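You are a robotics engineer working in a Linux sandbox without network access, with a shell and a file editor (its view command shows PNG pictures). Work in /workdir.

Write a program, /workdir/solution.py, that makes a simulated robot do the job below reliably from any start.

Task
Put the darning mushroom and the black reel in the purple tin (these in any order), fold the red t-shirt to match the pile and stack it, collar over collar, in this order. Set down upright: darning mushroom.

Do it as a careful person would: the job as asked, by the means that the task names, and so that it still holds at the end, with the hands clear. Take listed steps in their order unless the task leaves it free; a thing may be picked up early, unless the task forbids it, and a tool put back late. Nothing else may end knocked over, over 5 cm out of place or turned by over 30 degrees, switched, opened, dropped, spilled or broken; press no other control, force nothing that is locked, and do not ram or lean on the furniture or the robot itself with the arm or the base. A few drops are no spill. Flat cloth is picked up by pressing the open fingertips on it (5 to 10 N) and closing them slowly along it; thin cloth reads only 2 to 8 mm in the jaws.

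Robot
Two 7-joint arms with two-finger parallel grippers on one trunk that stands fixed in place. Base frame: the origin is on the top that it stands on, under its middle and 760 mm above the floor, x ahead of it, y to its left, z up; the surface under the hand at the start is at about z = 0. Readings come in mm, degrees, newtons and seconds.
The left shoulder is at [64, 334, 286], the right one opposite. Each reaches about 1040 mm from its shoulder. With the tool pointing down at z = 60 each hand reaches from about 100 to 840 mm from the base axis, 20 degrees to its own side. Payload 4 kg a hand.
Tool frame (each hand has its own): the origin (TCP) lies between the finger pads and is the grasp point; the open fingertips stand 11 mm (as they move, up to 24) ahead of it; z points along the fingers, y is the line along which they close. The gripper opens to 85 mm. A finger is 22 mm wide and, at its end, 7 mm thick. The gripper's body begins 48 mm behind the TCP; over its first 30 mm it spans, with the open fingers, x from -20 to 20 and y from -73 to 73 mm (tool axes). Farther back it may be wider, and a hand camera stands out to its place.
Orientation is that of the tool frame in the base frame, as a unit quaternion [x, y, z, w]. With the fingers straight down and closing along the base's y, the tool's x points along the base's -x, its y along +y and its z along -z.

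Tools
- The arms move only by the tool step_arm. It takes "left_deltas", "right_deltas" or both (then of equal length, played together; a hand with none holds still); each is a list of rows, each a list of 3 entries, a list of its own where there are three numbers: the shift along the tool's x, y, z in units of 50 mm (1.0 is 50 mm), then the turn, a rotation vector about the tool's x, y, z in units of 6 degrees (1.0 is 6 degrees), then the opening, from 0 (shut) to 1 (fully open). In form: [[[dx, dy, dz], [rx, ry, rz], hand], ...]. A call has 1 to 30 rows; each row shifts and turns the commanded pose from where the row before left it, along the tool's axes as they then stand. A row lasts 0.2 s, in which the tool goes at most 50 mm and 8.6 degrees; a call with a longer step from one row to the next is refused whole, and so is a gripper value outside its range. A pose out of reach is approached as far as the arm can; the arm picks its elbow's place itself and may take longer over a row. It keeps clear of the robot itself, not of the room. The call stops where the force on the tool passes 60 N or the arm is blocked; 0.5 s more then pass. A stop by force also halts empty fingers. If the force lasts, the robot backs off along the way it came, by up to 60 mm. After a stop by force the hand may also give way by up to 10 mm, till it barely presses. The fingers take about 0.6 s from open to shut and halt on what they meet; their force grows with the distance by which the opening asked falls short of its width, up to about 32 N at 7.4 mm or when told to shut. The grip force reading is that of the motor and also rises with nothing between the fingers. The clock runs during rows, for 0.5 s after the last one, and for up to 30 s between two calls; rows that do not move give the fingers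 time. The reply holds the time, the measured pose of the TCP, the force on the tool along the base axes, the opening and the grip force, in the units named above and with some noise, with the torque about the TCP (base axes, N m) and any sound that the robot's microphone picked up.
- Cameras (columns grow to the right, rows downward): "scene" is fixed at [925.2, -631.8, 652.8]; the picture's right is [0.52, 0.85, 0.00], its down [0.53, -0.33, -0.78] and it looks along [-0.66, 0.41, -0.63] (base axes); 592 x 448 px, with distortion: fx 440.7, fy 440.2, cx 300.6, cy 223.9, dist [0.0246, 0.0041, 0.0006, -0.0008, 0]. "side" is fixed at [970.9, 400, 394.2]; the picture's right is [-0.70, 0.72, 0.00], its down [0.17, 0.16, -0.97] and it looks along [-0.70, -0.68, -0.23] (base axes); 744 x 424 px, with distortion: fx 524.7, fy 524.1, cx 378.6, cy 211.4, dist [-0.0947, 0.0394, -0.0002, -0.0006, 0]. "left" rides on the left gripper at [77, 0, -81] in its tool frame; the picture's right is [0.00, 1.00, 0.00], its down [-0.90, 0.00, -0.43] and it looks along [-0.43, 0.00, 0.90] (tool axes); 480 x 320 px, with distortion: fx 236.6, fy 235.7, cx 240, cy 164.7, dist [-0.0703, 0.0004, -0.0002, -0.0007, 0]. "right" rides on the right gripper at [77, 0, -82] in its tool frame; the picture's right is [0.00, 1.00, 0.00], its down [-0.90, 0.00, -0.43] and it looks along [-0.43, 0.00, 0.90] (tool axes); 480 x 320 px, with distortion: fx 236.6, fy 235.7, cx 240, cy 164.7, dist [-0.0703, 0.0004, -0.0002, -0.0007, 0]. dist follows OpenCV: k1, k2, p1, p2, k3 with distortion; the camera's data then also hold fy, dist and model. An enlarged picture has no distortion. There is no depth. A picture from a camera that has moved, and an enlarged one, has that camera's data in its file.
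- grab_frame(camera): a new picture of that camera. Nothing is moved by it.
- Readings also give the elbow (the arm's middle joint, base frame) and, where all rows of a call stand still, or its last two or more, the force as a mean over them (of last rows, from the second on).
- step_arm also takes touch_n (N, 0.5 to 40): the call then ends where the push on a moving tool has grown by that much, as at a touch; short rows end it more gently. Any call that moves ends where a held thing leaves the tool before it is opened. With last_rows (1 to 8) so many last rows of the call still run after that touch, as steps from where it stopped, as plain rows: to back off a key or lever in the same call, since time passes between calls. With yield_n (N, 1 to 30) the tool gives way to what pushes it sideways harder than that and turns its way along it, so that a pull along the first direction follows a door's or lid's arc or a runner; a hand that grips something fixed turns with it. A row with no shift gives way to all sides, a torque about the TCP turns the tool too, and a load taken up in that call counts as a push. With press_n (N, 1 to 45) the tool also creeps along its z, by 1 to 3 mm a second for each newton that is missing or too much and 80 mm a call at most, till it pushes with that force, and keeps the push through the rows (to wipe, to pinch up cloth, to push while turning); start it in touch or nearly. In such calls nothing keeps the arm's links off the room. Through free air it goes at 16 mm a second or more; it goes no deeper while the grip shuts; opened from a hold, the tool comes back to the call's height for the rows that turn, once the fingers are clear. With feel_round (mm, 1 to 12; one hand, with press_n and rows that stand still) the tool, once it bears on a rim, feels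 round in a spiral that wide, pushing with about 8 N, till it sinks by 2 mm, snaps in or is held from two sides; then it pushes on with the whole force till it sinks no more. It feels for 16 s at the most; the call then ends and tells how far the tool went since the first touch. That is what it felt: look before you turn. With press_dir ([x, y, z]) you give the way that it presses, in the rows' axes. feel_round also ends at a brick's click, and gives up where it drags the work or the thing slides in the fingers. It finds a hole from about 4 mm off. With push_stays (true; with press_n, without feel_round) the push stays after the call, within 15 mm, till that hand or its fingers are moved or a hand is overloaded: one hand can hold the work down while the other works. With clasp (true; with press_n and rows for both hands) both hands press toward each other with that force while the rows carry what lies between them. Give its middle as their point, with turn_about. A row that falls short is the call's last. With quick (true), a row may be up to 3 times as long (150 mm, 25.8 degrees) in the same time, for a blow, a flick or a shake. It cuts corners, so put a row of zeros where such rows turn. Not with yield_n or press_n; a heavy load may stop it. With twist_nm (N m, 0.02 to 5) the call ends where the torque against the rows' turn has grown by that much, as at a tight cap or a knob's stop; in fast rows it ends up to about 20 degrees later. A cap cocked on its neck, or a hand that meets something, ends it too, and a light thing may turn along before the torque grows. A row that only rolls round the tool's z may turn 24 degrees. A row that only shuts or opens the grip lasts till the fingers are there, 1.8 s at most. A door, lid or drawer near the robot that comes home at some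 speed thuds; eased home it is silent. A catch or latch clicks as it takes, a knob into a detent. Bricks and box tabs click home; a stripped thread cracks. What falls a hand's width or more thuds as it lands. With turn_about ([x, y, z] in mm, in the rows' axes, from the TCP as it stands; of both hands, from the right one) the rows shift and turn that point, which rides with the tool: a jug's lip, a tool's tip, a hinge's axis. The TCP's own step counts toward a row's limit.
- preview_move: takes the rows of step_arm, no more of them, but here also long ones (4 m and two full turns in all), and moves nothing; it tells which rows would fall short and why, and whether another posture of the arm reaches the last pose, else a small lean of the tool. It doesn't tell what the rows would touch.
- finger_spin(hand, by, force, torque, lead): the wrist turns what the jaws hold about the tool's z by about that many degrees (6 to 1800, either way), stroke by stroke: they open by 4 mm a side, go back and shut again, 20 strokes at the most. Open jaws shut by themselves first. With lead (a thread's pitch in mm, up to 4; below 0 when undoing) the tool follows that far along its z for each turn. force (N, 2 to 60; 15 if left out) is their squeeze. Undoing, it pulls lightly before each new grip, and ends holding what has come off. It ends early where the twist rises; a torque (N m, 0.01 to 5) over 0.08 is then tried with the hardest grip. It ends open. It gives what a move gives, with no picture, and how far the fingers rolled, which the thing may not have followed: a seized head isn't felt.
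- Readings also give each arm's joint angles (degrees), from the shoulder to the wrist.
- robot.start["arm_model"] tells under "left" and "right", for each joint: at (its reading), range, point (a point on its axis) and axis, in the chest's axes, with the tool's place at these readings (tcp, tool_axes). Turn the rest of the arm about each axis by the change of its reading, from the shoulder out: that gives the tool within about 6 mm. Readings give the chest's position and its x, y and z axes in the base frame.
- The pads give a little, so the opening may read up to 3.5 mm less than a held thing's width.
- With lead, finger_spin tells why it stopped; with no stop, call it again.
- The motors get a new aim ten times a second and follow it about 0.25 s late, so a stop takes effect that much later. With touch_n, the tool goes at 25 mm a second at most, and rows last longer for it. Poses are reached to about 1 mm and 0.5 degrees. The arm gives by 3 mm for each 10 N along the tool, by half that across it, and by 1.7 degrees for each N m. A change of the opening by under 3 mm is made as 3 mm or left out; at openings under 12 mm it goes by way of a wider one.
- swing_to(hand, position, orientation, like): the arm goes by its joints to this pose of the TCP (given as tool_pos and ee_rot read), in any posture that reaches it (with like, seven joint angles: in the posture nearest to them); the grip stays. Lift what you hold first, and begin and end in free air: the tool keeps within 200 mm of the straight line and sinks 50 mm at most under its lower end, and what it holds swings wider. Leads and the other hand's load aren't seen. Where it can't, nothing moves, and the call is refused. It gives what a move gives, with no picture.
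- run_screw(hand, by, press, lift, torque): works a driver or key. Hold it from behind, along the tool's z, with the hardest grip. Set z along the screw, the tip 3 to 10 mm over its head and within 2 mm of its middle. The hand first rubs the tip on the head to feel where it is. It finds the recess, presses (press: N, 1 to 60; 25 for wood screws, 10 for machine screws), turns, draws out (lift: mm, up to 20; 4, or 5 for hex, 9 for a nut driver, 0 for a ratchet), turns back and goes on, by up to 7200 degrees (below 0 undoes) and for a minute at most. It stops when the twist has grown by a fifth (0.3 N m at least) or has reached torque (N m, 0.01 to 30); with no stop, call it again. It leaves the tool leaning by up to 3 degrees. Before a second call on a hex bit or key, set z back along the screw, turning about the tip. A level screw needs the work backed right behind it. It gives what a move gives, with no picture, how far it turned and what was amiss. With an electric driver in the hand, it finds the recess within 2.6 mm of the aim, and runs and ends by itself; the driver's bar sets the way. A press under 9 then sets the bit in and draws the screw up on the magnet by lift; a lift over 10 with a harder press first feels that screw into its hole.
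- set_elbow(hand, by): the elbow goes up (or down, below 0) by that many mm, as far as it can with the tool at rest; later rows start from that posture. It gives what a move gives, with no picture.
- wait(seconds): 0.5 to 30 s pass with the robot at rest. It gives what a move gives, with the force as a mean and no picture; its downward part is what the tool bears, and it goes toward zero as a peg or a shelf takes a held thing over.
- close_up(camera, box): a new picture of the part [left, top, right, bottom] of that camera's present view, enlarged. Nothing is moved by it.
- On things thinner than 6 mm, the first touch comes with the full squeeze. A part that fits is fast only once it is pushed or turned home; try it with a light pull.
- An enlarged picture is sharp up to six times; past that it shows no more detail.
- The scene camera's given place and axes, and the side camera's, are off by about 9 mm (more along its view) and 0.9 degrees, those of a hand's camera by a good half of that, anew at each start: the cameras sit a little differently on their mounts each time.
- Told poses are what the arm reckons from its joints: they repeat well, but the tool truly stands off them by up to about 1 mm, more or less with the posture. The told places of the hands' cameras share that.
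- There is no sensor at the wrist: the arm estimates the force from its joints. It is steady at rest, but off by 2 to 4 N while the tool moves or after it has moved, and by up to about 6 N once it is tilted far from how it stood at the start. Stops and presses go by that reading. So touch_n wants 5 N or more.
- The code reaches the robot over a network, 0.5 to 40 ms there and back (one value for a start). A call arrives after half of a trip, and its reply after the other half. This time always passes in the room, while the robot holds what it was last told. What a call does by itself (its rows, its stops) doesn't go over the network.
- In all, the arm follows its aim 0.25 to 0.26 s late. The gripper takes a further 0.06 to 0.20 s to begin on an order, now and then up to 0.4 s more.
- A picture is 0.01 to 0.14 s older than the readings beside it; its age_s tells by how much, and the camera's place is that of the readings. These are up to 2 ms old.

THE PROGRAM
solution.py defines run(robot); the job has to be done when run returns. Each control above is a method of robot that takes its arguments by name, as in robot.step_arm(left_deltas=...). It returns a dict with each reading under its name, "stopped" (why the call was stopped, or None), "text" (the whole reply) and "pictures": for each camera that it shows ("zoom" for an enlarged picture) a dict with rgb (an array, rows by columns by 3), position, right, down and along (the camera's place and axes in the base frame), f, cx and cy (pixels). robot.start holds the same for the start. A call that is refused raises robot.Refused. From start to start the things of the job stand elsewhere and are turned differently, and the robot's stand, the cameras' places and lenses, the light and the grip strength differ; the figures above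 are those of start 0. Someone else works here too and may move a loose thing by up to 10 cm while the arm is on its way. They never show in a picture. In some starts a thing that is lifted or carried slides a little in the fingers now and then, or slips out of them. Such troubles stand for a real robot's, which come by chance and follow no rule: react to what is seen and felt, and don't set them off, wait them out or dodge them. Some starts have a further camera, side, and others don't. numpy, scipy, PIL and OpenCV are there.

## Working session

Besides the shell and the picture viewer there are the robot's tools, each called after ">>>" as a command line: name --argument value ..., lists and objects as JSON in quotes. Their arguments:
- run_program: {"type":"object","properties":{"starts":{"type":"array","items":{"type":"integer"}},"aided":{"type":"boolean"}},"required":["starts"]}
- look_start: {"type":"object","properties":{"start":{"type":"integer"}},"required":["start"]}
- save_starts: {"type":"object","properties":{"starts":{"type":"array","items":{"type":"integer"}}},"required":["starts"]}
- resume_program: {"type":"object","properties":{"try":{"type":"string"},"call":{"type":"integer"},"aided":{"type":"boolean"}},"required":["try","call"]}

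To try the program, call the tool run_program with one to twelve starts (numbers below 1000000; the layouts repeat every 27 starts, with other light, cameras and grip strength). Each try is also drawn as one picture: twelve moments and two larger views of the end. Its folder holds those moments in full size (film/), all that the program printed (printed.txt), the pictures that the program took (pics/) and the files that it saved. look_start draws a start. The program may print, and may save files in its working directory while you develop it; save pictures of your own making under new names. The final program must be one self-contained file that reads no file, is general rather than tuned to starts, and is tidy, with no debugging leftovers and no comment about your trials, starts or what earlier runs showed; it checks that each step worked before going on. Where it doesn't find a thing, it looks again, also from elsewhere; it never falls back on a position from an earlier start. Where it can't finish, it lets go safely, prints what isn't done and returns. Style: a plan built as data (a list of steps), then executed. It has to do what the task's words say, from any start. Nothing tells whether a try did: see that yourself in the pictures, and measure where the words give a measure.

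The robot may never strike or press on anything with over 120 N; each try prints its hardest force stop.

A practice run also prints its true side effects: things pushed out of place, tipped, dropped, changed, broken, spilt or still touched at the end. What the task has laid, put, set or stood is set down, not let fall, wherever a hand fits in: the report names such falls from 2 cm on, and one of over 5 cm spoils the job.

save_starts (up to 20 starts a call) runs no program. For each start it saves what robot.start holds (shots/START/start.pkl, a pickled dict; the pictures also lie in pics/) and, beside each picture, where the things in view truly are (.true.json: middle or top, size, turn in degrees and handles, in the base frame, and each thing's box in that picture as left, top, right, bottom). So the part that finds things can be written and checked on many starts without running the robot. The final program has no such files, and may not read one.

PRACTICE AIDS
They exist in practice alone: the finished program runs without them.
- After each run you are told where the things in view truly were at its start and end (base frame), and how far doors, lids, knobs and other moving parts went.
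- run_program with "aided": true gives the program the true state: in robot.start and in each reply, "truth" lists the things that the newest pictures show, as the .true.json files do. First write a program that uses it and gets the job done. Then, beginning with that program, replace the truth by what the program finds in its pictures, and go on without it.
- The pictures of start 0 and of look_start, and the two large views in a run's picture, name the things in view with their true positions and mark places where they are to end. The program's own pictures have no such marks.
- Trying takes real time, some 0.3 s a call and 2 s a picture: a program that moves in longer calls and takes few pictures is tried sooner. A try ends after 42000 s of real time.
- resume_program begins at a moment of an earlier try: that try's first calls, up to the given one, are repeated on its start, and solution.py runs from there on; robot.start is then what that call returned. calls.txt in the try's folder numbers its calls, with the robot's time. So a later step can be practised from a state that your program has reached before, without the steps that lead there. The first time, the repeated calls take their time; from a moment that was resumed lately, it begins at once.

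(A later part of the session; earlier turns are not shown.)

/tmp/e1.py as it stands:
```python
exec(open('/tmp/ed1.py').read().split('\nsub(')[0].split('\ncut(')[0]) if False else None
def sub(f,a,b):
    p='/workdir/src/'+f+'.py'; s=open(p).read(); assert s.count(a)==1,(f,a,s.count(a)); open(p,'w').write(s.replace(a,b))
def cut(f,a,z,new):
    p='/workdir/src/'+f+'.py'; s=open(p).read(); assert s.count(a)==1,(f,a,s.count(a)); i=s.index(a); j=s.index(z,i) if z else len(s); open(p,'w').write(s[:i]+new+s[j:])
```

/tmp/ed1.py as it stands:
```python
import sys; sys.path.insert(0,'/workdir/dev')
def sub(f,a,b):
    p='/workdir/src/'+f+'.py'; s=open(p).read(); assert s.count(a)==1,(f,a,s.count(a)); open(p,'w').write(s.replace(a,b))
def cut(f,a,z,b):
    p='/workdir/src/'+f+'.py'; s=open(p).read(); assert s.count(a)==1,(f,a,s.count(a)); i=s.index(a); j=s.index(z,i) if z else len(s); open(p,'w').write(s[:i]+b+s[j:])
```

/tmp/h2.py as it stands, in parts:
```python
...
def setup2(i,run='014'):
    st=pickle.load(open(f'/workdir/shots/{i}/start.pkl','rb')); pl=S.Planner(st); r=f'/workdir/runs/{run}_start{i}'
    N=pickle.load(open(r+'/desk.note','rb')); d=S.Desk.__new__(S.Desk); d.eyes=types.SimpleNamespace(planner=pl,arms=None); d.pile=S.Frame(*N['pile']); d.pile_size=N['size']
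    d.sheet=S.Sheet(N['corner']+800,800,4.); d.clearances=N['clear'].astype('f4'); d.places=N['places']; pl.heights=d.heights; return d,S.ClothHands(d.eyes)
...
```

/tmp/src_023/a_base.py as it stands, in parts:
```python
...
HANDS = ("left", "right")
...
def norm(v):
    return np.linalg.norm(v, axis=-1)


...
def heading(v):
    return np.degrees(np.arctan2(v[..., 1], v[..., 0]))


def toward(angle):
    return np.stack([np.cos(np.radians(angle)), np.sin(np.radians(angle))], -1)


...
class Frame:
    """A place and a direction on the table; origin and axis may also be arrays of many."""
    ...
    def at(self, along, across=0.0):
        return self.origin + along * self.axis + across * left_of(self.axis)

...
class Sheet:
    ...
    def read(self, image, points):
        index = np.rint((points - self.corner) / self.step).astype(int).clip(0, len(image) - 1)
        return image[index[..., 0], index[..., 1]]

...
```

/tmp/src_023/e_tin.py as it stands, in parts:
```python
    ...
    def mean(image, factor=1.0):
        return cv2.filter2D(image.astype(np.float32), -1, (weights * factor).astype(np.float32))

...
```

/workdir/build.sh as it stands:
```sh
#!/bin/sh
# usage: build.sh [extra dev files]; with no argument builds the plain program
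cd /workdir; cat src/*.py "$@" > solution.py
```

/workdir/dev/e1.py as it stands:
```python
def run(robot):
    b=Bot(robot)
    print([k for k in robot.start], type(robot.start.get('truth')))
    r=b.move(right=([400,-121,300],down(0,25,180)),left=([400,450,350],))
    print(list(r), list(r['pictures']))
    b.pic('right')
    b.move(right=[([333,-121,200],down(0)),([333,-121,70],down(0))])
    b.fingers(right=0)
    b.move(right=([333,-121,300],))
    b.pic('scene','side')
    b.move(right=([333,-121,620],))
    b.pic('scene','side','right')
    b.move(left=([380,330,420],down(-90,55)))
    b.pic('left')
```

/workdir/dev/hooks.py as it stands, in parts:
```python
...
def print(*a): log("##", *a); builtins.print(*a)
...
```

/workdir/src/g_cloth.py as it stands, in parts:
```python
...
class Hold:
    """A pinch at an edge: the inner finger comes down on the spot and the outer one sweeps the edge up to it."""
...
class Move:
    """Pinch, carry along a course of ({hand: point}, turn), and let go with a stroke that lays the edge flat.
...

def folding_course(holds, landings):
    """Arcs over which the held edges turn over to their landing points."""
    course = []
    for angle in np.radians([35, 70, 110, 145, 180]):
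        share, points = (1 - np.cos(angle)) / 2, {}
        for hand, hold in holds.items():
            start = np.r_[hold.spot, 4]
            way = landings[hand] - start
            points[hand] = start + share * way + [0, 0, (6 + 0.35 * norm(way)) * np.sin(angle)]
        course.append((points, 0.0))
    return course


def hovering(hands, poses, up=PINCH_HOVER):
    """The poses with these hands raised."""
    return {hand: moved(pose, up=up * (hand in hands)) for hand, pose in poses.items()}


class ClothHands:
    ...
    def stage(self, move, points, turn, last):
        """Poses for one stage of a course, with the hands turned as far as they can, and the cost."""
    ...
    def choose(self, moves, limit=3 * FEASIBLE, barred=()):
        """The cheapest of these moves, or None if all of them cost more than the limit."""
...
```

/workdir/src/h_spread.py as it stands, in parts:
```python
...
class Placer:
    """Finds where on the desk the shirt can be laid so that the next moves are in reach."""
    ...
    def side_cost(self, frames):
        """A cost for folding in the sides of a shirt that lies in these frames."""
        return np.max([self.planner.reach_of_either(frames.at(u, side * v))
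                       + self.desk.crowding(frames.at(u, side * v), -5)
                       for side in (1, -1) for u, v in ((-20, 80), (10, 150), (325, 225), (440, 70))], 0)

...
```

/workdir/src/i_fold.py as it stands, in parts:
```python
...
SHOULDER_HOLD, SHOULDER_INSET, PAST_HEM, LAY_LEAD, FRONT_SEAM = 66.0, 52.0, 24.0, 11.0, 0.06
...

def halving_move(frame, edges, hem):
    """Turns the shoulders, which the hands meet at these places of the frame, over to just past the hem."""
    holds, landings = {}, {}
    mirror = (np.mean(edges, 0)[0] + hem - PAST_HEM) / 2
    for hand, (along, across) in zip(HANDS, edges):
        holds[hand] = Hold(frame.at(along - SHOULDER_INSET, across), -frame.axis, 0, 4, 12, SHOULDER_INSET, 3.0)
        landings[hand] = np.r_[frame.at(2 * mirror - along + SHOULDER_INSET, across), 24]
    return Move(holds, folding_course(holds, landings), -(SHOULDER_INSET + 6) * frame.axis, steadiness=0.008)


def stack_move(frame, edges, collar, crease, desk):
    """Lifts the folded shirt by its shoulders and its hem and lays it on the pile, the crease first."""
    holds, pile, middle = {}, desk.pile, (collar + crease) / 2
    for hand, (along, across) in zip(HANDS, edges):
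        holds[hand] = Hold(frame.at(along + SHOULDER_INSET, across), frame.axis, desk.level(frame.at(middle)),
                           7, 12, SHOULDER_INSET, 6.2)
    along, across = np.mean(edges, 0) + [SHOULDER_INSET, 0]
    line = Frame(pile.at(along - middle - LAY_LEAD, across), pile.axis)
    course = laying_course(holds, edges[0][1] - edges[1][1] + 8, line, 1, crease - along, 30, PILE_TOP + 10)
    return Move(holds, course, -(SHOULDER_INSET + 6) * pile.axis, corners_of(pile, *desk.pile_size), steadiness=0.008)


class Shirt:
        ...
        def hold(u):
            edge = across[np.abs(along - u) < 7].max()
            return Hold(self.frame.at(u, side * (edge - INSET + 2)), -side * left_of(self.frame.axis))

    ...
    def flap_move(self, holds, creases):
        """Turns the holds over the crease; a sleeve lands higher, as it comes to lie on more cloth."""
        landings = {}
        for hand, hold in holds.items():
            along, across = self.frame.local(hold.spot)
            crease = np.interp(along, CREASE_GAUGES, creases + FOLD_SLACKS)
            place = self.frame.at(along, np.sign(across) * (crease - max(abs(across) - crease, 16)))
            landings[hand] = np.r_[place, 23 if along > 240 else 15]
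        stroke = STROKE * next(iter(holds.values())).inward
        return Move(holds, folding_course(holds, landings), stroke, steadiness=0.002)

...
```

```bash
cd /workdir && rm -rf /tmp/src_024 && cp -r src /tmp/src_024 && cat > /tmp/ed30.py <<'EOF'
exec(open('/tmp/e1.py').read())
cut('g_cloth','def folding_course(holds, landings):','def hovering','''def folding_course(spots, landings):
    """Arcs over which the held edges turn over from these spots to their landing points."""
    course = []
    for angle in np.radians([35, 70, 110, 145, 180]):
        share, points = (1 - np.cos(angle)) / 2, {}
        for hand, spot in spots.items():
            start = np.r_[spot, 4]
            way = landings[hand] - start
            points[hand] = start + share * way + [0, 0, (6 + 0.35 * norm(way)) * np.sin(angle)]
        course.append((points, 0.0))
    return course


''')
cut('i_fold','def halving_move(','def stack_move','''def halving_move(frame, edges, hem, pull):
    """Pulls the shirt along by its shoulders, met at these places of the frame, and turns them over past the hem."""
    holds, landings = {}, {}
    mirror = (np.mean(edges, 0)[0] + hem - PAST_HEM) / 2
    for hand, (along, across) in zip(HANDS, edges):
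        holds[hand] = Hold(frame.at(along - SHOULDER_INSET, across), -frame.axis, 0, 4, 12, SHOULDER_INSET, 3.0)
        landings[hand] = np.r_[frame.at(2 * mirror - along + SHOULDER_INSET + pull, across), 24]
    spots = [{hand: hold.spot + share * pull * frame.axis for hand, hold in holds.items()} for share in (0.1, 1)]
    pulling = [({hand: np.r_[spot, 22] for hand, spot in stage.items()}, 0.0) for stage in spots if pull]
    return Move(holds, pulling + folding_course(spots[1], landings), -(SHOULDER_INSET + 6) * frame.axis,
                steadiness=0.008)


''')
sub('i_fold','''        return Move(holds, folding_course(holds, landings), stroke, steadiness=0.002)''','''        spots = {hand: hold.spot for hand, hold in holds.items()}
        return Move(holds, folding_course(spots, landings), stroke, steadiness=0.002)''')
EOF
python3 /tmp/ed30.py && ./build.sh && cat > /tmp/h6.py <<'EOF'
import sys; sys.path.insert(0,'/tmp'); from h2 import *
from dataclasses import replace
i=int(sys.argv[1]); d,H=setup2(i,'016')
a0=S.heading(d.pile.axis)
P=S.Placer.__new__(S.Placer); P.desk,P.hands,P.planner=d,H,H.planner
c=lambda m:'--' if m is None else '%.0f%s'%(m.cost,'t' if len(m.pinches)>1 else '')
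for spec in sys.argv[2:]:
    x,y,a=map(float,spec.split(',')); fr=S.Frame(d.pile.at(x-404,y-280),S.toward(a0+a)); print('%-16s'%spec,'side %.1f'%P.side_cost(fr),end='  ')
    for pull in (0,60,120,180,240):
        f2=S.Frame(fr.at(pull),fr.axis)
        print('| %3d: %4s/%-4s'%(pull,c(H.choose([S.halving_move(fr,[(434,66),(434,-66)],0,pull)],60)),c(H.choose([S.stack_move(f2,[(-24,66),(-24,-66)],-30,193,d)],60))),end=' ')
    print()
EOF
python3 /tmp/h6.py 1 107,-31,-22 124,-220,28 140,-30,-32 110,-130,0 110,-100,0 110,-160,10 120,-70,-10 & python3 /tmp/h6.py 11 103,-97,-3 110,-130,0 110,-160,0 110,-100,-15 110,-200,15 > /tmp/o11; wait; cat /tmp/o11; python3 /tmp/h6.py 13 110,-130,0 110,-100,0 110,-160,10 120,-70,-10
```

```text
107,-31,-22      side 0.4  |   0:   19/49t  |  60:    9/17t  | 120:    7/9    | 180:    4/7    | 240:    2/6    
124,-220,28      side 0.6  |   0:    6/27   |  60:    2/8    | 120:    2/4    | 180:    2/5    | 240:    2/5    
140,-30,-32      side 1.4  |   0:   15/18t  |  60:    6/9    | 120:    5/6    | 180:    3/5    | 240:    3/5    
110,-130,0       side 1.3  |   0:   29/41t  |  60:   13/23t  | 120:    9/16   | 180:    5/7    | 240:    2/5    
110,-100,0       side 1.3  |   0:   39/49t  |  60:   13/31t  | 120:    8/26t  | 180:    5/9    | 240:    3/6    
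110,-160,10      side 2.6  |   0:   20/57t  |  60:    6/17   | 120:    4/8    | 180:    3/5    | 240:    3/5    
120,-70,-10      side 5.9  |   0:   21/46t  |  60:   10/21t  | 120:    5/14t  | 180:    3/10t  | 240:    2/7    
103,-97,-3       side 0.7  |   0:   12/22   |  60:    4/9    | 120:    3/4    | 180:    2/3    | 240:    3/3    
110,-130,0       side 1.2  |   0:   16/31   |  60:    4/8    | 120:    3/3    | 180:    2/3    | 240:    3/3    
110,-160,0       side 2.4  |   0:   27/40   |  60:    6/8    | 120:    3/3    | 180:    2/3    | 240:    4/3    
110,-100,-15     side 1.8  |   0:   20/12   |  60:   12/6    | 120:   10/4    | 180:    8/3    | 240:   17/2    
110,-200,15      side 6.2  |   0:   27/--   |  60:   12/57t  | 120:    2/4    | 180:    2/3    | 240:    2/3    
110,-130,0       side 1.6  |   0:  21t/14   |  60:  19t/13   | 120:  20t/9    | 180:  20t/9    | 240:  21t/10   
110,-100,0       side 1.6  |   0:  20t/11   |  60:  19t/9    | 120:  19t/7    | 180:  17t/7    | 240:  18t/7    
110,-160,10      side 2.8  |   0:  18t/22   |  60:  16t/17   | 120:  14t/13   | 180:  13t/10   | 240:  13t/10   
120,-70,-10      side 6.0  |   0:  32t/6    |  60:  31t/6    | 120:  33t/6    | 180:  30t/6    | 240:  40t/7    
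```

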